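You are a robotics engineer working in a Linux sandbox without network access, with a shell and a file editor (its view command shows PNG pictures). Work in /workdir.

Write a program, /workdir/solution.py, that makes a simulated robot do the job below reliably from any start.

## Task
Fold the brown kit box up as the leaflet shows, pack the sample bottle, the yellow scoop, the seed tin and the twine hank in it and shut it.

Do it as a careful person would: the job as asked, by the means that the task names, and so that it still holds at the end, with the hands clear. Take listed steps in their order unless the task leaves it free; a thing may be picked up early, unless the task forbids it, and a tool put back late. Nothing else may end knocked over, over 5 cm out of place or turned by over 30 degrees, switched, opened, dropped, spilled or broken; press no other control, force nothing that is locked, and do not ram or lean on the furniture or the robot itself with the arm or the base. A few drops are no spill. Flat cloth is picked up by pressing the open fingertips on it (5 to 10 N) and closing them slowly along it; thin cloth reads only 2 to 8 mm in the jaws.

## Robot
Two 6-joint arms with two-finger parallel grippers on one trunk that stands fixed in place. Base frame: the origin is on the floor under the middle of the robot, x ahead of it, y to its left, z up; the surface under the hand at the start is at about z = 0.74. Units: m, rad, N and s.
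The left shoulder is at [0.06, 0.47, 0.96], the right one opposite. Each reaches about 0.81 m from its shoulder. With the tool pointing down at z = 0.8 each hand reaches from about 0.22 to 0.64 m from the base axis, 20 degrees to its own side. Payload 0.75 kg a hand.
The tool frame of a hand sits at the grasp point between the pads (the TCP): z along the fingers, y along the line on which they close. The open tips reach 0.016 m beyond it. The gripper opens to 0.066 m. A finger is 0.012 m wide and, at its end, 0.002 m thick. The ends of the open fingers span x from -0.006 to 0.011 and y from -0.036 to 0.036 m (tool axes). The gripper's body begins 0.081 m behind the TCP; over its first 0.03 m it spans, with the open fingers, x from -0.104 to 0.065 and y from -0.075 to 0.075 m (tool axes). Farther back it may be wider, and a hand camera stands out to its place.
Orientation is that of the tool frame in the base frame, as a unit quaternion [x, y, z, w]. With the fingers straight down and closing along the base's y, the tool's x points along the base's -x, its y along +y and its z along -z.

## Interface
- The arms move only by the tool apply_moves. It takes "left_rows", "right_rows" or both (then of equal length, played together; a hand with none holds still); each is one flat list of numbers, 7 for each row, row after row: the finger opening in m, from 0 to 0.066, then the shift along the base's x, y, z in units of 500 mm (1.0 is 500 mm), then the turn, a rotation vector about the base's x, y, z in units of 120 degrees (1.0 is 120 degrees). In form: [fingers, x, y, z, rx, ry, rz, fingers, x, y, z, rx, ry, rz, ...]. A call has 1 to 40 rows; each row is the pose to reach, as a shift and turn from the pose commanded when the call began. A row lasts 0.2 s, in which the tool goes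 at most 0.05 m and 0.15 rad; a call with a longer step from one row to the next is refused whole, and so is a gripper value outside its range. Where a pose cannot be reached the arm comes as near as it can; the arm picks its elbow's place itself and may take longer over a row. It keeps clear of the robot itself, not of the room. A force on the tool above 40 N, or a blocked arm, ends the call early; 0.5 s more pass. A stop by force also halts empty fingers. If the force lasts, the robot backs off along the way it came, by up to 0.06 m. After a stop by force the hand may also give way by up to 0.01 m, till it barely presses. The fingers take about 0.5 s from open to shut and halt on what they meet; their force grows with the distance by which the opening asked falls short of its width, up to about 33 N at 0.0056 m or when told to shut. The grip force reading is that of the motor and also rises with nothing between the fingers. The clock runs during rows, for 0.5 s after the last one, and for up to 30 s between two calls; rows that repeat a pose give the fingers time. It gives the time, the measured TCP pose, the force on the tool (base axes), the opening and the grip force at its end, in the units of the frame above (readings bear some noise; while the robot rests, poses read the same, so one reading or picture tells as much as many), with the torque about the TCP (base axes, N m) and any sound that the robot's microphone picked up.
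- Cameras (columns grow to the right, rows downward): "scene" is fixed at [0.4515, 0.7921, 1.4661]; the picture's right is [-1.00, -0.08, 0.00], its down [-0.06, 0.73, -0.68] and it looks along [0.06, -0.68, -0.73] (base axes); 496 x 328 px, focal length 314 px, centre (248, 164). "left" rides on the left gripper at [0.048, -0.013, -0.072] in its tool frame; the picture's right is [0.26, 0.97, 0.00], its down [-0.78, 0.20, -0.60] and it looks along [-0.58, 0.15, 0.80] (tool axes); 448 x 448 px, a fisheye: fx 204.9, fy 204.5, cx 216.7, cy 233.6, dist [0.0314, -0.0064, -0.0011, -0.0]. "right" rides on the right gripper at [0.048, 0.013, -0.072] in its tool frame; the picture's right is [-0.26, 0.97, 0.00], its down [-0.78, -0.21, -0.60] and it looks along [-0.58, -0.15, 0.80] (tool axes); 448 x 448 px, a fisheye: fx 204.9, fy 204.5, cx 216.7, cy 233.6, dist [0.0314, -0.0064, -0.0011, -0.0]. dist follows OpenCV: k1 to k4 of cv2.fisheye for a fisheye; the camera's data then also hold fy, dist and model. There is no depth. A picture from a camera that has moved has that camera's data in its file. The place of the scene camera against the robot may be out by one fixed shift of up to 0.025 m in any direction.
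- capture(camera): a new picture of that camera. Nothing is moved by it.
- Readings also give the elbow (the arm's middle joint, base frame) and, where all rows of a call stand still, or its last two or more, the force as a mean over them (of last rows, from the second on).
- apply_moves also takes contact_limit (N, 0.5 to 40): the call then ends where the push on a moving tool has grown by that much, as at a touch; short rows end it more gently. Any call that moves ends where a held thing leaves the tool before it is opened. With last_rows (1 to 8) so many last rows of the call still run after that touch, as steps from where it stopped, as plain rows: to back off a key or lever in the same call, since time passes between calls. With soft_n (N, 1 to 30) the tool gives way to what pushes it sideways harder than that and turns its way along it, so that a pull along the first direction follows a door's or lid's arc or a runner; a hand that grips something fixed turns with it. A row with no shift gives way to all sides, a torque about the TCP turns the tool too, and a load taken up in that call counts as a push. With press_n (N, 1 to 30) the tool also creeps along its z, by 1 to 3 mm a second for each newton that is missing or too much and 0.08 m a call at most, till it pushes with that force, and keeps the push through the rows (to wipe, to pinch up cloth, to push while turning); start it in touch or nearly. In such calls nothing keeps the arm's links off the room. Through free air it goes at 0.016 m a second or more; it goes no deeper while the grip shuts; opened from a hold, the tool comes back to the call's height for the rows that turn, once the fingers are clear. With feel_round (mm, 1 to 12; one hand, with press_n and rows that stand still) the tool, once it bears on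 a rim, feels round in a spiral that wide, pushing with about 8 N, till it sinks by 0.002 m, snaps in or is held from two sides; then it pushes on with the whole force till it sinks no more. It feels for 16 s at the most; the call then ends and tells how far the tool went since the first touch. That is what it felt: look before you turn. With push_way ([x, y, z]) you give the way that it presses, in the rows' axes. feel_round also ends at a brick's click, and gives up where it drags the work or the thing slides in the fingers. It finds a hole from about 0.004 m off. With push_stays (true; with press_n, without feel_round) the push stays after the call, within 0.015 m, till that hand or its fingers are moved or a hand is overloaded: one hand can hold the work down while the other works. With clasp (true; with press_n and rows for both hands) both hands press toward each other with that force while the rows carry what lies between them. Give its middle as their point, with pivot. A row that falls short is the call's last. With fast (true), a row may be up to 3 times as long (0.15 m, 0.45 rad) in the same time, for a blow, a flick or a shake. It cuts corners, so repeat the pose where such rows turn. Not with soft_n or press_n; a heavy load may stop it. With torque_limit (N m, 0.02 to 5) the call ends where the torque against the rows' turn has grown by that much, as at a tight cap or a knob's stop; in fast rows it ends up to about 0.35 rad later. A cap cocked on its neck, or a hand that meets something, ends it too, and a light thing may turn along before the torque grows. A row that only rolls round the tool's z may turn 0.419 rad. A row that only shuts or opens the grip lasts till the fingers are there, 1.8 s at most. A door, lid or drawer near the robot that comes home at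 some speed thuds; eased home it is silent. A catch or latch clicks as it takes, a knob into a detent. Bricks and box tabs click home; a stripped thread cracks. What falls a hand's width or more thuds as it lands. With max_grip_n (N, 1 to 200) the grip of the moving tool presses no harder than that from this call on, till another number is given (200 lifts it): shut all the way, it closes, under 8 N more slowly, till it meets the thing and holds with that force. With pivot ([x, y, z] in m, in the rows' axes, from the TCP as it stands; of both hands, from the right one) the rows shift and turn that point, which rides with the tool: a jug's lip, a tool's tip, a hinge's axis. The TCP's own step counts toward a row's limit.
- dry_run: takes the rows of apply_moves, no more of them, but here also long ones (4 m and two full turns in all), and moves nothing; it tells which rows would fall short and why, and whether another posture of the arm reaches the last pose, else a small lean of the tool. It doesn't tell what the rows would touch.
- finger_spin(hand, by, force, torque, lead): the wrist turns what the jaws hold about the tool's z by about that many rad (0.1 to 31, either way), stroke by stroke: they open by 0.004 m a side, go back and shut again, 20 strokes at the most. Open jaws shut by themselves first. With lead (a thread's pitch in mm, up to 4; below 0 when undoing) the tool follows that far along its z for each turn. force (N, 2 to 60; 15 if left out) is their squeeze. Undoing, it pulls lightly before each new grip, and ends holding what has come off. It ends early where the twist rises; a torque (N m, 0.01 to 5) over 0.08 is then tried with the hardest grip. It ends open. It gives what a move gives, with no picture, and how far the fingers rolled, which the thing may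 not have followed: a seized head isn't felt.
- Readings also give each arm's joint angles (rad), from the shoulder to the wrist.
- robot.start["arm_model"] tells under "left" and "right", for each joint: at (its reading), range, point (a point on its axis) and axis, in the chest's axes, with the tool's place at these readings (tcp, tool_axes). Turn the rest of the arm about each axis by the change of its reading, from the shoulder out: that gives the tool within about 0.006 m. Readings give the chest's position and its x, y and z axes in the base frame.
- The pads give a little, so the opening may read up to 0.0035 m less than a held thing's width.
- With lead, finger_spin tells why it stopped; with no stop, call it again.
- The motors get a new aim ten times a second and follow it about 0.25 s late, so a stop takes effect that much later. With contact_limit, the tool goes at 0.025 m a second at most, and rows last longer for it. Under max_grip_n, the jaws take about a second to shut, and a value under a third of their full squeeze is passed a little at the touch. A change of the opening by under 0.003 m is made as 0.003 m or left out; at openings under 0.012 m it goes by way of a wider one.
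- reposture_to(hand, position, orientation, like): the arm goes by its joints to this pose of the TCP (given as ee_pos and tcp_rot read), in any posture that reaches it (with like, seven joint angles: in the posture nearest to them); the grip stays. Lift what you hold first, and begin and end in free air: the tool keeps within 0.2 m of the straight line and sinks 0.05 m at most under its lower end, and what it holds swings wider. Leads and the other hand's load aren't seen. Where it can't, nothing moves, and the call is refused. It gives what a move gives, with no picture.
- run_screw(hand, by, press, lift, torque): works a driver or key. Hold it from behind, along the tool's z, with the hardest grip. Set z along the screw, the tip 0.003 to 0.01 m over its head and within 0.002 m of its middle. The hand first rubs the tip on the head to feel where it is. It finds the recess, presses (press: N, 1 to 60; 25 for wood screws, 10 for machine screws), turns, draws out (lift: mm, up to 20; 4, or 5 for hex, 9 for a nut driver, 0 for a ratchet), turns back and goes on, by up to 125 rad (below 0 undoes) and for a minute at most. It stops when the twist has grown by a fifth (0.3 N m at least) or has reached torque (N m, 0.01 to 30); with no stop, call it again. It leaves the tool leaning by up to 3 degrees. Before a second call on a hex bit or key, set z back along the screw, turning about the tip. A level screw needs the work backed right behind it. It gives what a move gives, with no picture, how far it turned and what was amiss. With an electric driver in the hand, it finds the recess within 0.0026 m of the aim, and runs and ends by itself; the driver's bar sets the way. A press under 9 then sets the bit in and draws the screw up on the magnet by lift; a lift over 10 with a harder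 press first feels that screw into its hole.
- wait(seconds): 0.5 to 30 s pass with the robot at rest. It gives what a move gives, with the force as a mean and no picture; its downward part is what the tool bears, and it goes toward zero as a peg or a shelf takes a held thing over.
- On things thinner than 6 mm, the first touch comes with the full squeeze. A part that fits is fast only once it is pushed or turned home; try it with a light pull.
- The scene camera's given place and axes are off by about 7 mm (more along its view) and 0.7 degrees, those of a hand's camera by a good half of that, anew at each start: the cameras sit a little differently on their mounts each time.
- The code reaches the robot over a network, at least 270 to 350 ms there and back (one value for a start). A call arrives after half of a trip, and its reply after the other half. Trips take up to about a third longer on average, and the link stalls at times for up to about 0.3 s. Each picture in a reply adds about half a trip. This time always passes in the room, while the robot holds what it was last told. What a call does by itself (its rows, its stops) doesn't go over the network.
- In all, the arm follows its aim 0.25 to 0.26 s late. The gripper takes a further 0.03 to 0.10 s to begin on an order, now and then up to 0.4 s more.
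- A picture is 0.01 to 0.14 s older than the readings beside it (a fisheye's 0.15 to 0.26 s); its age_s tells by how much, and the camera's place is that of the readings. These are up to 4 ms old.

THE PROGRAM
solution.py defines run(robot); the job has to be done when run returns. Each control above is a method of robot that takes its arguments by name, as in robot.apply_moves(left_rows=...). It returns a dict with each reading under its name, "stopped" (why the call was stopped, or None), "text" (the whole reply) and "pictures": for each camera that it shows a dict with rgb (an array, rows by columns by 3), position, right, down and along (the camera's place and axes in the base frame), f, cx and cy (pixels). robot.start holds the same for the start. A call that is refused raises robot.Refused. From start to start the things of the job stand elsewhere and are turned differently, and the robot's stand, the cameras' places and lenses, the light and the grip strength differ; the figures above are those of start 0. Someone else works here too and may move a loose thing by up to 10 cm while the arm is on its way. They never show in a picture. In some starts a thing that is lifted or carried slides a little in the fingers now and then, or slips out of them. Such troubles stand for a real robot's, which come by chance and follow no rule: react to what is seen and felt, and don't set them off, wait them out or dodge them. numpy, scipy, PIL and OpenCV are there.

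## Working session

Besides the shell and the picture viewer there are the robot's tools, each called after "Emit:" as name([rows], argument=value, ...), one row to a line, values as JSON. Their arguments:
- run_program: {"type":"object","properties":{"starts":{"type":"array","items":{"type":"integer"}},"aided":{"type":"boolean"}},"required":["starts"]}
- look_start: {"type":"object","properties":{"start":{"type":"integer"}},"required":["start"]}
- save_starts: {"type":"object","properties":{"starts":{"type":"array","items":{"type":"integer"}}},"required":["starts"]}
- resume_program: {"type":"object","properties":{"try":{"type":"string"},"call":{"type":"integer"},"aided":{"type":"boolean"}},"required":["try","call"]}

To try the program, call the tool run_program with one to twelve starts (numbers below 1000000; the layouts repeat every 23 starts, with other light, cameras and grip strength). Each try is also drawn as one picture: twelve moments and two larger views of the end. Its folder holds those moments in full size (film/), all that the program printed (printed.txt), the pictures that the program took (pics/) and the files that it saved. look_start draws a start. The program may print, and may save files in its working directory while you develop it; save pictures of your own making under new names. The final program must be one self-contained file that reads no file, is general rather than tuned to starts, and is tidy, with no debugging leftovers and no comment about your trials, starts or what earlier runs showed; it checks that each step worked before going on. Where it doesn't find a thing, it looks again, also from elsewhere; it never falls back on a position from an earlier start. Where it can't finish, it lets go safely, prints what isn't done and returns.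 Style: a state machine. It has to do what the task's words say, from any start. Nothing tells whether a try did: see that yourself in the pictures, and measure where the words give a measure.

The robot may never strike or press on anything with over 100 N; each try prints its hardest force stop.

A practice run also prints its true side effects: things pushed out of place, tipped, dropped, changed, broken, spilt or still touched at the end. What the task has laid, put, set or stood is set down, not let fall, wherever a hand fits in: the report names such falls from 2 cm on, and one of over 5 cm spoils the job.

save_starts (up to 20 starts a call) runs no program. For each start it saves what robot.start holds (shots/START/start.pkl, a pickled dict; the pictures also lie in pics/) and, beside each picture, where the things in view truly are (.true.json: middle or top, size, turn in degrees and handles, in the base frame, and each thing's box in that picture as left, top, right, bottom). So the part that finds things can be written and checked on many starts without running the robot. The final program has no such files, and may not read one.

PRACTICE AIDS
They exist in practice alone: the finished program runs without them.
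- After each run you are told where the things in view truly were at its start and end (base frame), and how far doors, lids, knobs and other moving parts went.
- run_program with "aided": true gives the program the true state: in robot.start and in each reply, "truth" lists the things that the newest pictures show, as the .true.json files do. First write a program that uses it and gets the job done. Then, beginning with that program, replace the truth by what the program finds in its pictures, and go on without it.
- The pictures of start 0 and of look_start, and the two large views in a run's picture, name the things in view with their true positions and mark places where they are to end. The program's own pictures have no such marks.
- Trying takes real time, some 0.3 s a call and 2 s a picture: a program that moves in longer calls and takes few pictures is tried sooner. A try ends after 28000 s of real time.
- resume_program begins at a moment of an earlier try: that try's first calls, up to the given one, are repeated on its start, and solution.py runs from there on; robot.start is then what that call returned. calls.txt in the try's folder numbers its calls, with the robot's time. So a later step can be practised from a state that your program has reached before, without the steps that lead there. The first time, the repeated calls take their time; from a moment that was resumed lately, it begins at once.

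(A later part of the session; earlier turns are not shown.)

```bash
cd /workdir && cat src/d_fold.py
```

```text
# ------------------------------------------------------------------------------------------------ folding
SIDES, WINGS = ('right side', 'left side'), ('right wing', 'left wing')
FRONT_EARS, BACK_EARS = ('right front ear', 'left front ear'), ('right back ear', 'left back ear')

# A fold's crease and length; the squeeze, the inward push and the angle to bend it to, each for the first lift and
# for later ones; the angle that it should keep, and how far from the crease the fingertip presses at most.
Fold = namedtuple('Fold', 'hinge out length squeeze inward end keep far')
FOLDS = {'inner': Fold((0, -109.5), (0, -1), 46.5, (12, 9), (12, 8), (55, 60), 16, 20),
         'front': Fold((0, -66.5), (0, -1), 46, (11, 9), (11, 7), (42, 88), 35, 26),
         'flap': Fold((30, 232.5), (0, 1), 35, (14, 7), (13, 7), (46, 92), 36, 40),
         **{n: Fold(PANELS[n].hinge, PANELS[n].out, 43.5, (10.5, 6), (7, 6), (42, 140), 62, 26) for n in SIDES},
         **{n: Fold(PANELS[n].hinge, PANELS[n].out, 34.2, (11, 6), (7, 6), (42, 164), 85, 38) for n in WINGS}}


def bend(box, name):
    """A fold's angle; the inner wall's counts with that of the narrow wall top on which it hangs."""
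    return box[name] + (box['top'] if name == 'inner' else 0)


def kept(angle):
    """The angle that a crease springs back to."""
    return max(0, 0.58 * angle - 6.5)


def stepped(openings, last):
    """The jaws only make steps of over 3 mm, so an opening is kept till the next differs by that much."""
    out = []
    for opening in openings:
        last = opening if abs(opening - last) > 3.1 else last
        out.append(last)
    return out


def pinch_reach(cut):
    return [cut.aim((-u, z), tilt, gap) for u, z, tilt, gap in
            ((18, 60, 0, 66), (18, 3, -3, 66), (18, 3, 18, 58), (22, 3, 34, 48), (45, 3, 50, 28))]


def ease(cell, centres, yaws, name):
    """How well the left arm works at a fold, for boxes at these places: up to 1, and under 0 where it cannot."""
    fold, shoulder = FOLDS[name], complex(*cell.left.shoulder[:2])
    hinge, out = centres + spin(yaws) * complex(*fold.hinge), spin(yaws) * complex(*fold.out)
    edge, wrist, radius = hinge + out * (fold.length + 4), hinge - out * 170, abs(hinge - shoulder)
    across = np.degrees(abs(np.angle(out / (hinge - shoulder))))
    return np.min([(radius - 300) / 90, (560 - radius) / 70, (hinge.real - 310) / 20, (545 - hinge.imag) / 20,
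                   (across - 52) / 35, 0.3 + (165 - across) / 45, (edge.real - 305) / 15, (545 - edge.imag) / 15,
                   (575 - abs(wrist - shoulder)) / 70, (abs(wrist - shoulder) - 240) / 50, (wrist.real - 270) / 30,
                   (660 - wrist.real) / 30, np.ones_like(radius)], 0)


def arrange(cell, names):
    """Moves the box, if need be, to where one of these folds can be worked well, and tells which."""
    box = cell.box
    has_wall = max(box[side] for side in SIDES) > 60

    def margin(name, centre, yaw):
        cuts = (Section(*FOLDS[name][:2], facing, centre, yaw) for facing in (1, -1))
        return max(cell.left.margin(pinch_reach(cut)) for cut in cuts)

    x, y, turn = (a.ravel() for a in np.meshgrid(np.arange(330, 570, 10), np.arange(160, 530, 10),
                                                 np.arange(-175, 176, 5) if has_wall else 0))
    centres, yaws = np.r_[box.centre, x + 1j * y], box.yaw + np.r_[0, turn]
    eases = np.array([ease(cell, centres, yaws, name) for name in names])
    merit = eases.max(0) + 0.3 * (eases.min(0) > 0.6) - abs(yaws - box.yaw) / 600 - abs(centres - box.centre) / 1000
    merit[0] += 0.4 if has_wall or max(box[side] for side in SIDES) < 8 else 1
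    order = np.argsort(-merit)[:12000]
    order = order[(order == 0) | cell.has_room(centres[order], yaws[order])]
    for k in [*order[:150], *order[150:6000:15], 0]:
        name = names[eases[:, k].argmax()]
        if margin(name, centres[k], yaws[k]) < (0.14 if k else 0.06):
            continue
        if k and has_wall:
            plan = cell.plan_carry(centres[k], yaws[k])
            if plan is None:
                continue
            cell.carry(*plan)
        elif k:
            cell.drag(centres[k])
        return name
    raise Trouble('no place where the fold can be reached')


class Pinch:
    """Folds a panel up with the left hand: one fingertip presses on the card inside the crease, the other finger
    bites the panel's edge, and the hand rolls about the first."""
    Row = namedtuple('Row', 'angle tilt gap')
    FLAT = 9
    skews = {}  # for each fold, how much more the hand seems to be tilted than it is

    def __init__(self, cell, name):
        self.cell, self.hand, self.box, self.name, self.fold = cell, cell.left, cell.box, name, FOLDS[name]
        self.cut = cell.section(*self.fold[:2], pinch_reach)
        self.depth, self.tilt, self.skew, self.rows = 0, 0, self.skews.get(name.replace('front', 'inner'), 0), []

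    @property
    def angle(self):
        return bend(self.box, self.name)

    def outline(self, angle):
        """The panel's outer face; the front wall's includes the wall top."""
        links = [(43, angle), (7, angle + self.box['top'])] if self.name == 'front' else [(self.fold.length, angle)]
        joint, points = np.array([0, 1.5]), []
        for length, a in links:
            points += [joint + heading(a) * s + heading(a - 90) * 1.5 for s in np.linspace(0, length, int(length) + 2)]
            joint = joint + heading(a) * length
        return np.array(points)

    def room(self, far):
        return min(OPEN - 2.7 - self.outline(min(self.angle, 90))[:, 0].max(), far)

    def row(self, angle, tilt):
        face = self.outline(angle) + [self.depth, -3]
        touched = face @ heading(tilt + 90) > -0.3
        touched[-1] = True
        return self.Row(angle, tilt, (face @ heading(tilt))[touched].max())

    def lean(self, angle, bite):
        """The tilt at which the panel's edge lies so far up the outer finger."""
        edge = self.outline(min(angle, 110))[-1] + [self.depth, -3]
        tilt = bearing(edge) - math.degrees(math.asin(min(bite / np.linalg.norm(edge), 1))) + max(0, angle - 110) * 0.6
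        return min(tilt, 50, max(12, bearing(self.outline(angle)[-10] + [self.depth, -3])) if angle > 100 else 50)

    def aim(self, tilt, gap, z=3, **how):
        return self.cut.aim((-self.depth, z), tilt + self.skew, gap, **how)

    def level(self, gap):
        """The tilt at which the outer fingertip just clears the table while the inner one stands on the card."""
        return -math.degrees((THICK - 0.45) / gap)

    def hover(self, far):
        hand, box = self.hand, self.box

        def above():
            self.cut.follow(box)
            self.depth, height = self.room(far), max(25, self.outline(self.angle)[-1, 1] + 15)
            if self.name == 'front':
                edge = wall_point(box['front'], box['top'], box['inner'], 42)
                self.depth, height = min(self.depth, 58 - max(edge[0], 0)), max(edge[1] + 25, 70)
            return self.aim(0, OPEN, height)

        self.cell.approach(hand, above)
        way = [above(), self.aim(0, OPEN, 9 + 21 * sin(self.angle) * (self.name == 'front'))]
        self.depth = self.room(far)
        hand.go(*way, self.aim(0, OPEN, 8, rows=1 + 3 * (self.name == 'front')), speed=14)

    def land(self, far):
        self.cut.follow(self.box)
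        self.depth, self.tilt, self.rows = self.room(far), self.level(OPEN) + 1.2, []
        self.hand.go(self.aim(self.tilt, OPEN, 8), self.aim(self.tilt, OPEN), self.aim(self.tilt, OPEN, down=16, rows=2),
                     HOLD, speed=8)
        self.cell.look(self.hand)
        self.cut.follow(self.box)
        u, z = self.cut.tips(self.hand)[0]
        if abs(z - 3) > 6 or u > -5:
            raise Trouble('the fingertip missed the card')
        self.depth = -u
        self.anchor(OPEN)

    def anchor(self, gap):
        """Takes the inner fingertip's place as the pivot. Where it has drifted, it has taken the box along."""
        hand, cut, before = self.hand, self.cut, self.cut.origin
        tip = hand.fingertips()[::cut.facing][0]
        hand.displace(tip - hand.aim.p - hand.aim.R @ (TIPS - [0, cut.facing * gap / 2, 0]))
        cut.origin = tip + cut.out * self.depth - UP * THICK
        if self.rows and not self.cell.pin:
            self.box.moved(self.box.centre + complex(*(cut.origin - before)[:2]), self.box.yaw, 3)

    def rock(self, tip, span):
        """Stands on one fingertip, and tells how high that seems to be."""
        point = (-self.depth, THICK) if tip == INNER else (OPEN - self.depth, 0)
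        self.hand.go(self.cut.aim(point, self.skew + self.level(OPEN) - tip * span, OPEN, tip, down=14, rows=3), HOLD)
        return self.cut.tips(self.hand)[tip == OUTER][1], self.cut.tilt(self.hand)

    def feel_table(self):
        """Rocks from the card to the table: the heights at which the fingertips touch tell the hand's true tilt."""
        for span in (1.4,) if self.name in self.skews else (4, 1.2):
            rise, turn = np.subtract(self.rock(OUTER, span), self.rock(INNER, span))
            self.skew = self.skews[self.name] = math.degrees((rise + THICK) / (OPEN + 170 * math.radians(turn)))

    def bite(self):
        """Shuts on the edge of a panel that lies nearly flat, as low down as can be. Tells whether it has hold."""
        hand, fold, edge = self.hand, self.fold, self.outline(max(self.angle, 0))[:, 0].max()
        gap = min(self.depth + edge, OPEN - 3.1)
        if self.name != 'front':
            self.feel_table()
            hand.go(self.aim(self.level(gap), gap, down=21, inward=fold.inward[0], rows=2), HOLD)
            self.tilt = 2 * self.level(gap) + self.skew - self.cut.tilt(hand)
        hand.go(self.aim(self.tilt, gap, down=21, inward=fold.inward[0]), Aim(grip=gap - 9), HOLD, grip_n=fold.squeeze[0])
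        if hand.squeeze < 0.6 * fold.squeeze[0] or hand.gap - edge < 1:
            return False
        self.depth = hand.gap - edge + 1
        self.anchor(hand.gap + 1)
        return True

    def roll_up(self, start, angles):
        """Rolls through these angles, the jaws asked to shut further than the panel lets them."""
        fold, (first, bite, extra) = self.fold, start
        rows = [self.row(a, self.lean(a, bite + np.clip((a - 55) * 0.12, 0, max(0, 14 - bite)))
                         + extra * max(0, 1 - (a - first) / 70)) for a in angles]
        deep = first > self.FLAT
        grips = stepped([min(row.gap - (np.interp(row.angle, [65, 100], [6, 3]) if deep else 11), self.hand.aim.grip)
                         for row in rows], self.hand.aim.grip)
        downs = np.interp(angles, [20, 55, 90], [21, 18, 15])
        aims = [self.aim(row.tilt, row.gap, grip=grip, down=down, inward=np.interp(row.angle, [130, 160], [fold.inward[deep], 1.5]))
                for row, grip, down in zip(rows, grips, downs)]
        self.hand.go(aims[0], *([Aim(rows=3)] if deep and not self.rows else []), *aims[1:], grip_n=fold.squeeze[deep])
        self.rows += rows
        self.anchor(rows[-1].gap)

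    def lift(self):
        """Bends the panel as far as its bite allows: a flat one only so far that it can be taken deeper next time."""
        first = max(0, float(self.angle))
        bite = self.outline(first)[-1, 1]
        start = first, bite, max(self.tilt - self.lean(first, bite), -20) if first < 60 else 0
        end = self.fold.end[first > self.FLAT]
        angles = [first - 2.5 * (first > 12)]
        while angles[-1] < end:
            angles.append(min(end, angles[-1] + (2.5 if angles[-1] < min(first + 25, 50) else 4.5 if angles[-1] < 70 else 7)))
        for stage in np.split(angles[1:], np.searchsorted(angles[1:], [a for a in (22, 56, 85, 115) if first + 8 < a < end - 12])):
            self.roll_up(start, stage)
            if first <= self.FLAT and self.hand.squeeze < 3 and stage[-1] < end:
                self.rows = []
                break
        return first > self.FLAT

    def lower(self, again=False):
        """Lets the panel back slowly, for one that snaps back loses its fold; then opens."""
        tilt, gap = self.cut.tilt(self.hand) - self.skew, self.hand.gap
        rows = [row for row in self.rows if not self.hand.unsure or row.tilt < tilt - 1]
        rest = kept(rows[-1].angle) if rows else 0
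        rows = [row for row in rows[-2::-1] if row.angle > rest - 2]
        rows = [row for k, row in enumerate(rows) if row.angle > 70 or row.angle < rest + 8 or k % 2]
        grips = stepped([max(row.gap - 3, gap - 4) for row in rows], self.hand.aim.grip)
        way = [self.aim(row.tilt, row.gap, grip=grip, down=10, inward=np.clip((row.angle - rest) / 4, 0, 2.5))
               for row, grip in zip(rows, grips)]
        tilt, gap = rows[-1][1:] if rows else (tilt, gap)
        level = self.level(OPEN)
        self.box.doubt(self.name, 0 if rest < 70 else 10, max(rest + 20, self.angle + 5))
        self.box.loosen([0, 1, 5], [4, 4, 2])
        try:
            self.hand.go(*way, self.aim(tilt, gap, grip=gap + 5, down=4, rows=2),
                         self.aim(max(level, tilt - 8), min(OPEN, gap + 16), 6, rows=2),
                         self.aim(level, OPEN, 8, rows=2), *([HOLD] if rest < 30 else []), grip_n=FULL_GRIP)
        except Stopped:
            if again:
                raise
            self.lower(again=True)

    def leave(self):
        height = self.outline(90)[-1, 1] + 18 + 42 * (self.name == 'front')
        self.hand.go(self.aim(0, OPEN, height), self.cut.aim((-55, height + 65), 0, OPEN, MIDDLE), HOLD, speed=35)
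        self.cell.look(self.hand)

    def fold_up(self):
        self.hover(self.fold.far)
        for _ in range(6):
            self.land(self.fold.far)
            if self.angle <= self.FLAT and not self.bite():
                gap = self.hand.gap
                self.hand.go(self.aim(self.tilt, gap, grip=gap + 3, rows=2), self.aim(self.tilt, gap, 9, grip=gap + 3),
                             self.aim(0, OPEN, 9, rows=2), grip_n=FULL_GRIP)
                continue
            try:
                done = self.lift()
            except Stopped:
                done = True
            self.lower()
            if done or self.hand.unsure:
                break
            self.cell.look(self.hand)
            if self.angle > self.fold.keep + 3:
                break
        self.leave()

    def press_flat(self, peak, hardest):
        """Bends a side wall right over and presses it down to this angle, so that it springs back only till upright.
        That takes a firm push near its edge, for its ears stand on the card and have to give way."""
        hand, cut = self.hand, self.cut
        self.hover(55)
        self.land(55)
        first, lever = self.angle, min(40, 0.82 * self.depth)

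        def pressed(angle):
            tip = heading(angle) * lever + heading(angle - 90) * 1.5 + [self.depth, -4]
            return self.Row(angle, bearing(tip), np.linalg.norm(tip))

        def follow(rows, downs, bear):
            grips = stepped([row.gap - 1.5 for row in rows[::-1]], 99)[::-1]
            hand.go(*(self.aim(row.tilt, row.gap, grip=grip, down=down, inward=(0.25 + 0.06 * bear) * down, bear=bear)
                      for row, grip, down in zip(rows, grips, np.linspace(*downs, len(rows)))), HOLD)
            self.rows += rows

        rows = [self.row(a, min(self.tilt + (a - first + 3) * 0.9, pressed(131).tilt)) for a in np.linspace(first - 3, 131, 12)]
        with suppress(Stopped):
            for part in (rows[:6], rows[6:]):
                follow(part, (14, 14), INNER)
                self.anchor(part[-1].gap)
            follow([pressed(a) for a in np.linspace(133, 146, 5)], (16, 24), 0)
            if lever > 39:
                follow([pressed(a) for a in np.linspace(148, peak, 7)], (25, hardest), 0.8)
        self.lower()
        for ear in ('front ear', 'back ear'):
            self.box.doubt(self.name.replace('side', ear), -55, 3)
        self.leave()

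    def scoop(self, gap):
        """Lifts the inner wall with the outer finger, till the other can stand on the front wall."""
        hand, cut = self.hand, self.cut

        def beyond(z):
            cut.follow(self.box)
            return cut.aim((self.outline(self.angle)[-1, 0] + 5, z), -25, gap, OUTER)

        self.cell.approach(hand, lambda: beyond(55))
        way = [beyond(55), beyond(6), cut.aim((9, 6), -25, gap, OUTER, inward=4, down=2, rows=7)]
        for inward in (4, 2.5, 1):
            hand.go(*way, cut.aim((-21, 3), 0, gap, inward=inward, down=4, rows=4),
                    cut.aim((-21, 3), 0, gap, inward=inward, down=15, rows=2), HOLD)
            self.cell.look(hand)
            cut.follow(self.box)
            self.depth = -cut.tips(hand)[0][0]
            if self.depth < 27:
                break
            way = [cut.aim((-21, 5), 0, gap, inward=2, rows=2), cut.aim((-17, 6), 0, gap, rows=2)]
        if not 7 < self.depth < 38:
            raise Trouble('the fingertip missed the front wall')

    def curl(self):
        """Creases the narrow wall top rather than the inner wall that hangs on it: the hand rolls with its jaws still,
        which draws the edge upward while bending it over."""
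        self.scoop(42)
        self.rows, tilts = [self.row(angle, 50) for angle in (100, 116)], np.linspace(0, 50, 13)
        self.anchor(42)
        for _, _, gap in self.rows:
            self.hand.go(*(self.aim(tilt, gap, grip=gap - 1.5, down=16, inward=5) for tilt in (0, 0, *tilts)), HOLD)
            self.anchor(gap)
            self.hand.go(*(self.aim(tilt, gap + 8 - tilt / 10, down=10, inward=2) for tilt in tilts[::-2]))
        self.hand.go(self.aim(0, min(OPEN, self.depth + 40), down=6, rows=3), self.aim(0, OPEN, 8, rows=2))
        self.box.doubts['inner'] = [{'top': top, 'inner': inner} for top in np.arange(14, 66, 3.5) for inner in (2, 22)]
        self.box.loosen([0, 1, 5], [4, 4, 2])
        self.leave()


def turn_ear(cell, name):
    """Takes an ear of an upright side by its faces and turns it well past square, so that it stays square."""
    hand, box = cell.left, cell.box
    sx, sy = np.sign(PANELS[name].hinge)
    first, side = box[name], box[PANELS[name].parent]

    def aim(angle, facing, grip, up=0, rows=1):
        along = np.array([-sx * sin(angle), sy * cos(angle), 0])
        lean = 38 / math.tan(math.radians(np.interp(angle, [min(first, 69), 70], [side, 89])))
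        point = box.world(np.array([sx * (101.5 + lean), sy * 63.3, 29 + up]) + along * 35)
        return aim_at(point, tool_axes(facing * box.direction(along), -UP), grip=grip, rows=rows)

    def farthest(facing):
        angles = np.arange(first, 164, 4)
        margins = [hand.margin([aim(a, facing, 0) for a in np.linspace(first, end, 5)]) for end in angles]
        return max([-99] + [a for a, margin in zip(angles, margins) if margin > 0.05])

    facing = max((1, -1), key=farthest)
    end = min(163, farthest(facing) + 2)
    if end < first + 20:
        raise Trouble('the ear is out of the wrist\'s reach')
    hand.travel(aim(first, facing, 26, 35), cell.headroom())
    cell.look(hand)
    first, rest = box[name], kept(end) + 3.5
    hand.go(aim(first, facing, 26, 35), aim(first, facing, 26), aim(first, facing, 0, rows=2), Aim(rows=3), speed=16, grip_n=12)
    if not 0.8 < hand.gap < 7:
        raise Trouble('the ear is not in the jaws')
    box.doubt(name, first, rest + 20)
    there, back = (np.linspace(a, b, int(abs(b - a) / 8) + 2) for a, b in ((first, end), (end, rest)))
    hand.go(*(aim(a, facing, 0) for a in there), HOLD, turn=0.14)
    hand.go(*(aim(a, facing, 0) for a in back), aim(rest, facing, 20, rows=3), aim(rest, facing, 20, 35), HOLD,
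            turn=0.14, grip_n=FULL_GRIP)
    cell.look(hand)


def wall_point(front, top, inner, s):
    """A point on the inner wall's outer face, s from its crease, in the front wall's section."""
    whole = front + top + inner
    return [0, 1.5] + heading(front) * 43 + heading(front + top) * 7 + heading(whole) * s + heading(whole - 90) * 1.5


ROLLED = {'front': 89, 'top': 80, 'inner': 98}
LOCKED = {'front': 90, 'top': 85, 'inner': 94, **dict.fromkeys(SIDES + FRONT_EARS, 89.5)}


class RollOver:
    """Stands the front wall up with the outer fingertip, sweeps the inner wall over the ears with the other, and
    brings its tabs home."""

    def __init__(self, cell):
        self.cell, self.hand, self.box = cell, cell.left, cell.box
        self.cut = cell.section((0, -66.5), (0, -1), lambda cut: [
            cut.aim(point, tilt, gap, OUTER) for point, tilt, gap in (((75, 85), -42, 40), ((3, 33), -42, 40), ((2, 5), 8, 10))])
        self.inward, self.down = 6, 6.5

    def aim(self, point, tilt, gap, bear=OUTER, more_in=0, more_down=0, **how):
        return self.cut.aim(point, tilt, gap, OUTER, inward=self.inward + more_in, down=self.down + more_down, bear=bear, **how)

    def trim(self, point, tilt, gap, bear=OUTER):
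        """Corrects the pushes by how the wall stands and by the fingertip's height."""
        tip = self.cut.tips(self.hand)[1]
        self.inward += np.clip(0.45 * (87 - bearing(tip - [1.5, 1.5])), -3, 3)
        self.down += np.clip(0.6 * (tip[1] - point[1]), -4, 4)
        self.hand.go(self.aim(point, tilt, gap, bear))

    def sweep(self):
        hand, box, cut, aim = self.hand, self.box, self.cut, self.aim

        def outside(clear, up):
            cut.follow(box)
            return cut.aim(wall_point(box['front'], box['top'], box['inner'], 24) + [clear, up], -42, 40)

        self.cell.approach(hand, lambda: outside(12, 45))
        first, last = complex(*wall_point(box['front'], box['top'], box['inner'], 24)), -26 + 60j
        arc = [(first * (last / first) ** part, part) for part in np.linspace(0, 1, 8)[:-1]]
        hand.go(outside(12, 45), outside(12, 0))
        hand.go(*(cut.aim((p.real, p.imag), -42, 40, inward=1 + 4.5 * part, down=4 * part) for p, part in arc),
                aim((3, 33), -42, 40, 0, more_down=-2), aim((2.2, 34), -18, 38, 0), HOLD, speed=8)
        self.trim((2.2, 34), -18, 38, 0)
        self.inward, self.down = self.inward - 2, self.down + 2
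        hand.go(aim((2.2, 31), -7, 34.5, -0.4), aim((2.2, 26), 0, 29, -0.6, rows=3), HOLD, speed=8)
        self.trim((2.2, 26), 0, 29, -0.6)

    def squeeze_home(self):
        """The tabs stand on the base short of their slots. A squeeze at the inner wall's foot pushes them along, while
        the hand rolls so that it also drags that wall upward."""
        hand, aim, point, clicks = self.hand, self.aim, (4.5, 10), self.cell.clicks
        self.inward -= 1
        hand.go(aim(point, 8, 30, -0.6, rows=4), HOLD, speed=8)
        self.down += np.clip(0.6 * (self.cut.tips(hand)[1][1] - point[1]), -4, 4)
        hand.go(aim(point, 8, 27, -0.6, -2, grip=22, rows=2), aim(point, 8, 25, -0.6, -3, grip=0, rows=2),
                aim((1.5, 10), -2, 12, -0.6, -6, -4, grip=0, rows=5), HOLD, grip_n=FULL_GRIP)
        for _ in range(3):
            gap = hand.gap
            if self.cell.clicks > clicks:
                break
            if gap < 13:
                return hand.go(aim((3, 10), 6, gap, -0.6, -2, grip=0, rows=4), HOLD)
            hand.go(aim((1.5, 10), -2, gap, -0.6, -3, -3, grip=gap - 2, rows=2), aim(point, 7, gap, -0.6, -3, grip=gap - 2, rows=3),
                    aim(point, 7, gap, -0.6, -4, grip=0, rows=2), aim((1.5, 10), -2, 10, -0.6, -7, -4, grip=0, rows=4), HOLD)

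    def roll(self):
        hand, box, clicks = self.hand, self.box, self.cell.clicks
        try:
            self.sweep()
            self.squeeze_home()
            p, R = hand.pose()
            hand.go(Aim(p, R, 30, 4), Aim(p + UP * 6 + self.cut.out * 6, R, OPEN, 3))
        finally:
            box.doubt('inner', 45, 130)
            sprung = [dict(choice, front=a) for choice in box.doubts['inner'][::3] for a in (38, 46, 54, 62)]
            box.doubts = {'front': [ROLLED] + sprung * (self.cell.clicks == clicks)}
            box.loosen([0, 1, 5], [5, 5, 2])
        hand.travel(self.cut.aim((-15, 110), 0, OPEN, MIDDLE), self.cell.headroom())
        self.cell.look(hand)


def press_ridge(cell):
    """Presses on the rolled front wall till its tabs click."""
    hand, box, clicks = cell.left, cell.box, cell.clicks
    cut = cell.section((0, -63), (1, 0), lambda cut: [cut.aim((0, 46), 0, OPEN, MIDDLE)])

    def on(z, **how):
        cut.follow(box)
        return cut.aim((0, z), 0, OPEN, MIDDLE, **how)

    cell.approach(hand, lambda: on(85))
    hand.go(on(60), on(47, down=4), speed=10)
    try:
        for down in (12, 20, 27):
            if cell.clicks == clicks:
                hand.go(on(46, down=down, rows=2), HOLD)
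    except Stopped:
        pass
    hand.go(on(48, rows=3), on(90), HOLD)
    cell.look(hand)
```

```bash
cd /workdir && cat src/e_lid.py src/g_job.py src/z_dev.py
```

```text
# ------------------------------------------------------------------------------------------------ the lid
# Points are given in the section of the back wall's crease.
LID, FLAP = 122.8, 35.0


def lid_point(back, lid, s, off=THICK / 2):
    """A point s from the lid's crease, on its outer face."""
    return [0, 1.5] + 43.2 * heading(back) + s * heading(back + lid) + off * heading(back + lid - 90)


def flap_point(back, lid, flap, s, off=THICK / 2):
    return lid_point(back, lid, LID, 0) + s * heading(back + lid + flap) + off * heading(back + lid + flap - 90)


def slope(box):
    """By how much the lid stands open."""
    return 180 - box['back'] - box['lid']


def raise_back(cell):
    """Takes the flap by its faces and swings the lid up by it, till the back wall stands against the sides."""
    hand, box = cell.left, cell.box
    first, lid, flap = box['back'], box['lid'], max(box['flap'], 45)

    def hold(cut, back, gap, up=0, rows=1, pull=0):
        cut.follow(box)
        return cut.aim(flap_point(back, lid + 2 * pull, flap, 17 + up, 0), min(back + lid + flap - 90, 36), gap, MIDDLE,
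                       inward=pull, rows=rows)

    cut = cell.section((-50, 66.5), (0, 1), lambda cut: [hold(cut, back, 0) for back in np.linspace(first, 88, 5)])
    cell.approach(hand, lambda: hold(cut, first, 28, 45))
    hand.go(hold(cut, first, 28, 45), hold(cut, first, 28), hold(cut, first, 0, rows=2), Aim(rows=3), speed=16, grip_n=15)
    if not 0.8 < hand.gap < 7:
        raise Trouble('the flap is not in the jaws')
    box.doubt('back', first, 55)
    hand.go(*(hold(cut, back, 0, pull=min(back / 3, 3)) for back in np.linspace(first + 5, 88, 9)), HOLD, speed=16)
    hand.go(*(hold(cut, back, 0) for back in np.linspace(80, 38, 4)), hold(cut, 38, 28, rows=2), hold(cut, 38, 28, 45), HOLD,
            speed=16, grip_n=FULL_GRIP)
    cell.look(hand)


class Shutting:
    """The left hand pushes the lid over and then backs the box up from behind. The right one holds the lid down with
    its upper fingertip while the lower one bends the flap in behind the front wall. The left hand presses it flush."""
    REST = 103  # how far from its crease the left fingertip bears on the lid

    def __init__(self, cell):
        self.cell, self.box, self.left, self.right = cell, cell.box, cell.left, cell.right
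        self.cut = cell.section((-45, 66.5), (0, 1), lambda cut: [cut.aim(point, tilt, OPEN, OUTER) for point, tilt in (
            ((130, 120), 0), ((130, 50), 0), ((-20, 140), -6), ((-90, 90), -32), ((-95, 45), -25))])
        self.front = Section((25, 66.5), (0, 1), 1, self.box.centre, self.box.yaw)
        self.way = self.left.easiest((1, -1), lambda way: [self.behind(way, 28, 90), self.behind(way, -20, 30)])
        self.push = 1

    def angles(self):
        return np.array([self.box[name] for name in ('back', 'lid', 'flap')])

    def look(self, arm, expected=None, rocking=False):
        box = self.box
        if expected is not None:
            for name, angle, spread in zip(('back', 'lid', 'flap'), expected, (3, 4, 6)):
                box.assume(6 + NUMBER[name], angle, spread)
            box.doubts = {'lid': [{'lid': expected[1] + a, 'flap': expected[2] + b}
                                  for a in (-6, -3, 0, 3, 6) for b in (-15, -10, -5, 0, 5, 10, 15)]}
        self.cell.look(arm, rocking=rocking)
        self.cut.follow(box)
        self.front.follow(box)

    def pushing(self, back, lid, clear=0, up=0, rows=1):
        """The left hand's outer finger bears on the lid's far edge, and with its tip on the face once that is past upright."""
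        whole = back + lid
        tilt = min(np.interp(whole, [90, 108, 120, 133, 144], [0, -6, -14, -26, -32]), whole + self.box['flap'] - 100)
        point = lid_point(back, lid, self.REST)
        if whole < 90:
            point = lid_point(back, lid, LID + 1.5) + (np.interp(whole, [45, 78], [27, 21]) - up) * heading(tilt - 90)
        else:
            point = point + [0, up]
        force = 0 if clear else 2
        return self.cut.aim(point + clear * heading(tilt), tilt, OPEN, OUTER, rows=rows,
                            inward=force * sin(max(whole, 90)), down=-force * cos(max(whole, 90)))

    def poke(self, point, push=0, down=0, rows=1, tilt=44):
        return self.front.aim(point, tilt, 30, inward=-push, down=down, rows=rows)

    def behind(self, way, u, z, push=0, rows=1):
        """Both fingertips of the left hand against the back wall."""
        out = self.front.out
        R = tool_axes(way * (out * cos(28) - UP * sin(28)), -out * sin(28) - UP * cos(28))
        return aim_at(self.front.origin + out * u + UP * z, R, TIPS - [5.1 * way, 0, 0], OPEN, rows, -out * push)

    def push_over(self):
        left, right, box = self.left, self.right, self.box

        def ready():
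            self.cut.follow(box)
            return self.pushing(*self.angles()[:2], 12, 85)

        self.cell.approach(left, ready)
        back, lid, flap = self.angles()
        lids = np.linspace(lid + 7, max(56, lid + 7), 5)
        left.go(ready(), self.pushing(back, lid, 12), *(self.pushing(a, lid) for a in np.linspace(back, 85, 6)), speed=20)
        left.go(*(self.pushing(88, a) for a in lids), HOLD, speed=16)
        self.front.follow(box)
        pin, self.cell.pin = self.cell.pin._replace(load=np.zeros(6)), None
        right.go(pin, pin._replace(p=pin.p + UP * 4), pin._replace(p=pin.p + UP * 20 - self.front.out * 40),
                 self.poke((-172, 100)), HOLD)
        left.go(self.pushing(88, 65, rows=3), HOLD)
        self.look(right, (90, 62, flap))

    def take_over(self):
        """The right hand lands on the lid's front edge, and the left one goes round behind."""
        left, (back, lid, flap) = self.left, self.angles()
        touch, lower = flap_point(back, lid, flap, 22), (back, max(lid + 3, 155 - back), flap + 4)
        self.right.go(self.poke((-165, touch[1] + 14), rows=2), self.poke(touch + [-5, 12], rows=2), self.poke(touch, rows=2),
                      self.poke(flap_point(*lower, 22), 1, 2, 3), HOLD, speed=16)
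        p, R = left.aim[:2]
        if self.box.local(p)[1] < 60:
            left.go(Aim(p + UP * 30 + self.cut.out * 12, R, rows=3), Aim(p + UP * 30 + self.cut.out * 100, R))
        left.travel(self.behind(self.way, 28, 90), 0)
        self.look(left, lower)
        left.go(self.behind(self.way, 20, 32), self.behind(self.way, 3, 32, rows=3), HOLD)
        self.look(self.right)

    def bearing_point(self):
        """How far from its crease the right hand's lower fingertip bears on the flap."""
        now = self.angles()
        return np.clip((self.front.tips(self.right)[0] - flap_point(*now, 0)) @ heading(now.sum()), 14, 30)

    def squeeze(self, opening, flap, down):
        """Brings the lid to an opening and the flap to an angle: the right hand rises or sinks, the left slides the box."""
        now, along, out = self.angles(), self.bearing_point(), self.front.out
        goal = np.array([now[0], 180 - now[0] - opening, flap])
        more = 0.04 * (flap - now[2])
        paths = {self.left: [], self.right: []}
        for part in np.linspace(0.2, 1, 5):
            inward, rise = flap_point(*now + (goal - now) * part, along) - flap_point(*now, along)
            back, push = 0.33 * rise, self.push + more * part
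            paths[self.left].append(self.behind(self.way, 0, 0, push + 0.5)._replace(
                p=self.left.aim.p + out * (back - inward), R=self.left.aim.R))
            paths[self.right].append(self.poke((0, 0), push, down)._replace(
                p=self.right.aim.p + out * back + UP * rise, R=self.right.aim.R))
        self.push += more
        self.cell.move({arm: path + [HOLD] for arm, path in paths.items()})
        self.box.moved(self.box.centre + complex(*out[:2]) * (back - inward), self.box.yaw, 3)
        self.look(self.right, goal, True)

    def bend_in(self, spare):
        """Bends the flap till its edge will pass the inner wall with so much to spare."""
        for most in (76, 90, 98, *[112] * 5):
            reach = 123 + 43.2 * cos(self.box['back']) - spare
            needed = math.degrees(math.acos((reach ** 2 - LID ** 2 - FLAP ** 2) / (2 * LID * FLAP)))
            if self.box['flap'] > needed:
                return
            if self.box['flap'] < most - 4:
                self.squeeze(22.5, min(needed + 2, most), 2)
        raise Trouble('the flap does not bend in')

    def sink(self):
        """Lowers the lid till the fingertip meets the ridge, and tells whether the flap has gone in."""
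        for down in (3, 5):
            back, _, flap = self.angles()
            self.squeeze(min(np.arange(9, 14, 0.5), key=lambda opening: abs(
                flap_point(back, 180 - back - opening, flap, self.bearing_point())[1] - 48)), flap, down)
            if slope(self.box) < 14.5:
                return True
        return False

    def tuck(self):
        for spare in (2, 4.5, 7):
            self.bend_in(spare)
            if self.sink():
                break
        self.cell.move({self.left: [self.left.aim._replace(load=np.zeros(6), rows=4), HOLD], self.right: [
            self.poke((0, 0), 0, 4, 4)._replace(p=self.right.aim.p - self.front.out * 4, R=self.right.aim.R), HOLD]})
        self.left.go(self.behind(self.way, 28, 40), self.behind(self.way, 28, 100))
        self.box.loosen([0, 1, 5], [4, 4, 2])
        self.look(self.right, rocking=True)
        if slope(self.box) > 16.5:
            raise Trouble('the flap has not gone in')

    def press(self):
        left, right, first = self.left, self.right, slope(self.box)

        def on(opening, down=0, rows=1):
            return self.cut.aim(lid_point(87, 93 - opening, 100), -25, 2, OUTER, down=down, rows=rows)

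        left.travel(on(first + 16), 0)
        left.go(on(first, 2), on(first - 2, 3, 2), HOLD)
        if np.linalg.norm(right.aim.p - self.front.origin) < 200:
            tip = self.front.tips(right)[0]
            right.go(self.poke(tip + [-14, 12], rows=2), self.poke(tip + [-45, 45], tilt=36))
        for down in (4, 7, 10, 13, 16):
            if self.cut.tips(left)[1][1] > 46:
                left.go(on(0, down, 4), HOLD)
        left.go(on(0, rows=3), on(8, rows=3), on(35), Aim(grip=OPEN, rows=8))
        self.box.assume(6 + NUMBER['flap'], 85, 1)
        self.box.doubts = {'lid': [{'back': 87, 'lid': a} for a in range(73, 99, 3)] + SPRUNG}
        self.cell.look(right, left)

    def shut(self):
        try:
            if slope(self.box) > 45:
                self.push_over()
            if slope(self.box) > 14:
                self.take_over()
                self.tuck()
            self.press()
        except Trouble:
            self.box.doubts = {'lid': [{'back': 88, 'lid': a} for a in range(48, 97, 4)] + SPRUNG}
            raise


SPRUNG = [{'back': back, 'lid': lid} for back in range(10, 80, 6) for lid in range(0, 60, 6)]


# ------------------------------------------------------------------------------------------------ the job
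class Job:
    """A state machine. Each state looks whether its step is done; if so it names the next state, else it works at the
    step once more and names itself. After trouble the hands are freed, the box is found again and the state goes on."""
    PATIENCE = 22

    def __init__(self, robot):
        self.cell = Cell(robot)
        self.box, self.packer = self.cell.box, Packer(self.cell)
        self.visits, self.tries = Counter(), Counter()
        self.clicks_before_roll = 0

    def lacking(self, names, limits):
        """Those of these creases that are not bent far enough; less is asked of one that has been worked more often."""
        return [name for name in names if self.box[name] < limits[min(self.tries[name], len(limits) - 1)]]

    def turn_ears(self, ears):
        """Works on the first ear that is not in yet, and tells whether there was one."""
        out = self.lacking(ears, (79, 79, 79, 70))
        if out:
            self.cell.hold_down(BY_FLAP)
            self.tries[out[0]] += 1
            turn_ear(self.cell, out[0])
        return bool(out)

    def find_things(self):
        """find the blank and the goods board"""
        cell = self.cell
        cell.right.reposture(Aim(np.array([330, -310.0, 970]), DOWNWARD))
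        cell.left.reposture(Aim(np.array([400, 260.0, 950]), about_z(-0.4) @ DOWNWARD))
        cell.look(cell.left, search=(170, 180, 14))
        cell.board = find_board(cell)
        return self.raise_sides

    def raise_sides(self):
        """fold both sides up"""
        low = self.lacking(SIDES, (180, 86, 85, 82, 78))
        if not low:
            return self.turn_front_ears
        name = arrange(self.cell, [name for name in low if self.box[name] > 8] or low)
        if self.box[name] < FOLDS[name].keep:
            Pinch(self.cell, name).fold_up()
        else:
            self.tries[name] += 1
            Pinch(self.cell, name).press_flat(156 + 3 * self.tries[name], 25 + 3 * self.tries[name])
        return self.raise_sides

    def turn_front_ears(self):
        """fold the front ears in"""
        return self.turn_front_ears if self.turn_ears(FRONT_EARS) else self.raise_front

    def raise_front(self):
        """fold the front wall up"""
        if self.box['front'] >= FOLDS['front'].keep:
            return self.roll_over
        self.cell.hold_down(BY_FLAP)
        curled = bend(self.box, 'inner')
        if self.box['front'] > 10 or self.tries['curl'] and curled > 42 - 3 * self.tries['curl']:
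            Pinch(self.cell, 'front').fold_up()
        elif curled < FOLDS['inner'].keep:
            Pinch(self.cell, 'inner').fold_up()
        else:
            Pinch(self.cell, 'inner').curl()
            self.tries['curl'] += 1
        return self.raise_front

    def roll_over(self):
        """roll the inner wall over the ears till its tabs click"""
        cell, box = self.cell, self.box
        if box['front'] > 76:
            if cell.clicks > self.clicks_before_roll or self.tries['ridge'] > 2:
                box.lock(LOCKED)
                return self.turn_back_ears
            self.tries['ridge'] += 1
            press_ridge(cell)
        elif box['front'] < FOLDS['front'].keep - 4:
            return self.raise_front
        else:
            cell.hold_down(BY_FLAP)
            self.clicks_before_roll = cell.clicks
            RollOver(cell).roll()
        return self.roll_over

    def turn_back_ears(self):
        """fold the back ears in"""
        return self.turn_back_ears if self.turn_ears(BACK_EARS) else self.raise_wings

    def raise_wings(self):
        """fold the lid's wings up"""
        self.cell.let_go()
        low = self.lacking(WINGS, (85, 85, 84, 83, 82, 80, 78))
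        if not low:
            return self.raise_flap
        name = arrange(self.cell, [name for name in low if self.box[name] > 8] or low)
        self.tries[name] += 1
        Pinch(self.cell, name).fold_up()
        return self.raise_wings

    def raise_flap(self):
        """fold the lid's flap up"""
        if self.box['flap'] >= FOLDS['flap'].keep:
            return self.raise_back
        self.cell.hold_down(BY_RIDGE)
        Pinch(self.cell, 'flap').fold_up()
        return self.raise_flap

    def raise_back(self):
        """fold the back wall up"""
        if self.box['back'] >= 24:
            self.cell.let_go()
            return self.pack
        self.cell.hold_down(BY_RIDGE)
        raise_back(self.cell)
        return self.raise_back

    def pack(self):
        """pack the goods"""
        if len(self.packer.packed) == len(GOODS) and self.packer.all_in():
            return self.shut_lid
        self.packer.move_one()
        return self.pack

    def shut_lid(self):
        """shut the lid"""
        if slope(self.box) < 3:
            return None
        if slope(self.box) > 45:
            self.cell.hold_down(BY_RIDGE)
        Shutting(self.cell).shut()
        return self.shut_lid

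    def recover(self, trouble):
        cell = self.cell
        for _ in range(3):
            try:
                cell.rise(cell.left)
                if isinstance(trouble, Lost) or not cell.pin:
                    cell.park(cell.right)
                return cell.survey()
            except Trouble as again:
                trouble = again

    def run(self):
        state = self.find_things
        while state:
            self.visits[state.__name__] += 1
            if self.visits[state.__name__] > self.PATIENCE:
                print(f'Not done: could not {state.__doc__}, nor what follows it.')
                break
            try:
                state = state()
            except Trouble as trouble:
                self.recover(trouble)
        for arm in (self.cell.left, self.cell.right):
            try:
                self.cell.park(arm)
            except Trouble:
                print(f'The {arm.name} hand could not be parked.')


def run(robot):
    Job(robot).run()


# ---- dev shim
import pickle,sys,time,traceback
np.set_printoptions(precision=1,suppress=True,linewidth=200)
_O=open('out.txt','w');_D=open('det.txt','w');LOG=[];TRUE={};SAID={};OPT={}
def det(*a,**k): print(*a,file=_D,flush=True,**k)
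def log(*a): det(*a);print(*a,file=_O,flush=True)
TR={'front':'front wall','top':'wall top','inner':'inner wall','back':'back wall','lid':'lid','flap':'lid flap',**{n:n.replace('wing','lid wing') for n in PANELS if ' ' in n}}
def short(k): return ''.join(w[0] for w in k.split()) if ' ' in k else {'front':'F','top':'T','inner':'I','back':'B','lid':'L'}.get(k,k)
def take(r):
    names=[t['name'] for t in r.get('truth') or []]
    for t in r.get('truth') or []: TRUE[t['name'].replace('brown kit box ','')]=t
    if 'brown kit box' not in names and 'brown kit box inside top' in names:
        t=TRUE['inside top'];y=np.radians(t['yaw']);TRUE['brown kit box']=dict(centre=[t['centre'][0]+0.0015*np.sin(y),t['centre'][1]-0.0015*np.cos(y),0],yaw=t['yaw'],tilt=t.get('tilt',0))
class Tap:
    def __init__(s,r): s.r=r;s.n=0;s.start=r.start;s.Refused=r.Refused;take(r.start)
    def __getattr__(s,k):
        def f(**a):
            if CELL[0].reply['clock']>OPT.get('cap',1700): raise SystemError('time cap')
            s.n+=1;r=getattr(s.r,k)(**a);take(r);s.last=r
            for l in r['text'].split('\n'):
                if not l.startswith(('clock','left','right','chest','stops so')) and k!='capture': (det if 'held thing' in l else log)('  !',l[:90])
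            return r
        return f
def who(): return next(f.name for f in traceback.extract_stack()[::-1] if f.name not in('who','go','move','_move','look','glance','_observe','observe','travel','approach','_w'))
_view=Cell.view
def _v(s,arm):
    v=_view(s,arm);v.rec=dict(cam=arm.name,pic=v.lens,last={k:x for k,x in s.reply.items() if k not in('pictures','truth','text')},truth=s.robot.last.get('truth'),tag=who(),mount=s.mounts[arm],n=s.robot.n);LOG.append(v.rec);return v
Cell.view=_v
_obs=Box.observe
def truth(): return {k:TRUE[w]['now'] for k,w in TR.items() if w in TRUE}
def _observe(s,views,search,rocking=False):
    rec=views[0].rec;rec.update(tag=who(),x0=s.x.copy(),P0=s.P.copy(),doubts=dict(s.doubts),search=search,rocking=rocking,count=len(views),seen={a.name:p for a,p in s.seen_from.items()});t0=time.process_time();msg=''
    try: _obs(s,views,search,rocking)
    except Lost: msg='LOST';raise
    finally:
        rec['x']=s.x.copy();now=truth();b=TRUE.get('brown kit box');e=''
        if b:
            d=s.centre-complex(*b['centre'][:2])*1000;e=f"d{d.real:.0f},{d.imag:.0f},{wrap(s.yaw-b['yaw']):.0f} t{b['tilt']}"
        else: now={k:s[k] for k in TR}
        ch=[f'{short(k)}={a:.0f}'+(f'({s[k]-a:+.0f})' if abs(s[k]-a)>3.5 else '') for k,a in now.items() if abs(a-SAID.get(k,0))>2.5 or abs(s[k]-a)>6];SAID.update(now)
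        det(f" #{len(LOG)-1} {rec['tag']} {msg} {s.centre.real:.0f},{s.centre.imag:.0f},{wrap(s.yaw):.0f} {e}",*ch,f'{time.process_time()-t0:.1f}s')
Box.observe=_observe
_mv=Rig.move
def _move(s,paths,**k):
    try: _mv(s,paths,**k)
    finally:
        for a in paths:
            if who() in OPT.get('quiet',()): continue
            tips=[s.box.local(p) for p in a.fingertips()];e=a.pose()[0]-a.aim.p
            det(f"   c{s.robot.n} {who()} {a.name[0]}",*[f'{t[0]:.0f},{t[1]:.0f},{t[2]:.{int(t[2]<5)}f}' for t in tips],f"e{np.linalg.norm(e):.0f} F{np.linalg.norm(a.reading('contact_force')):.0f}/{a.reading('contact_force')[2]:.0f} g{a.gap:.1f}/{a.aim.grip:.0f}/{a.squeeze:.0f}",*([f'{short(k)}={x:.0f}' for k,x in truth().items() if k in('back','lid','flap')]+[OPT['lid']()] if OPT.get('lid') else []),OPT.get('more',str)())
Rig.move=_move
def wrapped(owner,name):
    f=getattr(owner,name) if owner else globals()[name]
    def _w(*a,**k):
        c=CELL[0];t0=c.reply['clock'];n0=c.robot.n;before=dict(SAID);msg=''
        try: return f(*a,**k)
        except Trouble as t: msg=f'TROUBLE {t}'[:60];raise
        finally:
            what=getattr(a[0],'name','') or ' '.join(x for x in a[1:] if isinstance(x,str))
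            if name in('fold_up','press_flat'): r=a[0].cut.origin-c.left.shoulder;what+=f' psi{abs(wrap(bearing(r)-bearing(a[0].cut.out))):.0f} r{np.hypot(*r[:2]):.0f}'
            if name in('squeeze','tuck','press','take_over'): before={k:x for k,x in before.items() if k not in('back','lid','flap')}
            if name=='put': msg+=inbox() if c.box.centre is not None and job_in_box(a) else ''
            if name=='squeeze': what+=f' {a[1]:.0f},{a[2]:.0f} p{a[0].push:.1f}'
            if name=='put': what+=' '+a[2].name[0]+str(tuple(a[3])).replace(' ','')
            if c.robot.n>n0 or msg: (det if name in('squeeze','hold_down','search') and not msg else log)(f"{name} {what} c{n0} t{t0:.0f}+{c.reply['clock']-t0:.0f}",*[f'{short(k)}={x:.0f}'+(f'({c.box[k]-x:+.0f})' if abs(c.box[k]-x)>3.5 else '') for k,x in SAID.items() if abs(x-before.get(k,0))>2.5],msg)
    setattr(owner,name,_w) if owner else globals().__setitem__(name,_w)
for o,n in ((Pinch,'fold_up'),(Pinch,'press_flat'),(Pinch,'curl'),(None,'turn_ear'),(RollOver,'roll'),(None,'press_ridge'),(Cell,'carry'),(Cell,'drag'),(Cell,'hold_down'),(Cell,'survey'),(Packer,'put'),(Packer,'search'),(None,'raise_back'),(Shutting,'push_over'),(Shutting,'take_over'),(Shutting,'squeeze'),(Shutting,'tuck'),(Shutting,'press')): wrapped(o,n)
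_rec=Job.recover
def _recover(s,t): log('RECOVER',str(t)[:50]);_rec(s,t)
Job.recover=_recover
CELL=[]
def good_err(name,place):
    t=TRUE.get(name)
    if not t: return ''
    d=(place.centre-complex(*t['centre'][:2])*1000);return f"d{d.real:.0f},{d.imag:.0f},{wrap(place.yaw-t['yaw']):.0f} z{t['centre'][2]*1000:.0f} t{t.get('tilt')}"
_find=Thing.find
def _w(s,view,eye,near,reach,turn=180):
    l,p=_find(s,view,eye,near,reach,turn);name=next((n for n,g in GOODS.items() if g is s),'goods board')
    view.rec.setdefault('finds',[]).append((name,eye,tuple(near),reach,turn,l,tuple(p)));det(f" #{len(LOG)-1} {who()} {name[-6:]} {l:.2f} {p.centre.real:.0f},{p.centre.imag:.0f},{p.yaw:.0f},{p.floor:.0f} r{reach}",good_err(name,p));return l,p
Thing.find=_w
def inbox():
    b=TRUE.get('brown kit box');out=[]
    for n in GOODS:
        if n in TRUE and b:
            t=TRUE[n];d=(complex(*t['centre'][:2])-complex(*b['centre'][:2]))*1000/spin(b['yaw']);out.append(f"{n[-4:]}:{d.real:.0f},{d.imag:.0f},{t['centre'][2]*1000-740:.0f},{wrap(2*(t['yaw']-b['yaw']))/2:.0f}")
    return ' '.join(out)
def job_in_box(a): return a[1] in a[0].places and a[0].places[a[1]].floor==TABLE+THICK
def setup(job): pass
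def run(robot):
    job=Job(Tap(robot));CELL.append(job.cell)
    try: setup(job);job.run()
    except SystemError as e: log('ABORT',e)
    except Exception: log(traceback.format_exc()[-700:])
    log('end',f"t{job.cell.reply['clock']:.0f}",*[f'{short(k)}={x:.0f}' for k,x in SAID.items() if abs(x)>3],inbox())
    for r in LOG: r['pic']=dict(r['pic'],rgb=cv2.imencode('.jpg',r['pic']['rgb'][...,::-1],[1,95,cv2.IMWRITE_JPEG_SAMPLING_FACTOR,cv2.IMWRITE_JPEG_SAMPLING_FACTOR_444])[1])
    pickle.dump(LOG,open('log.pkl','wb'))
```

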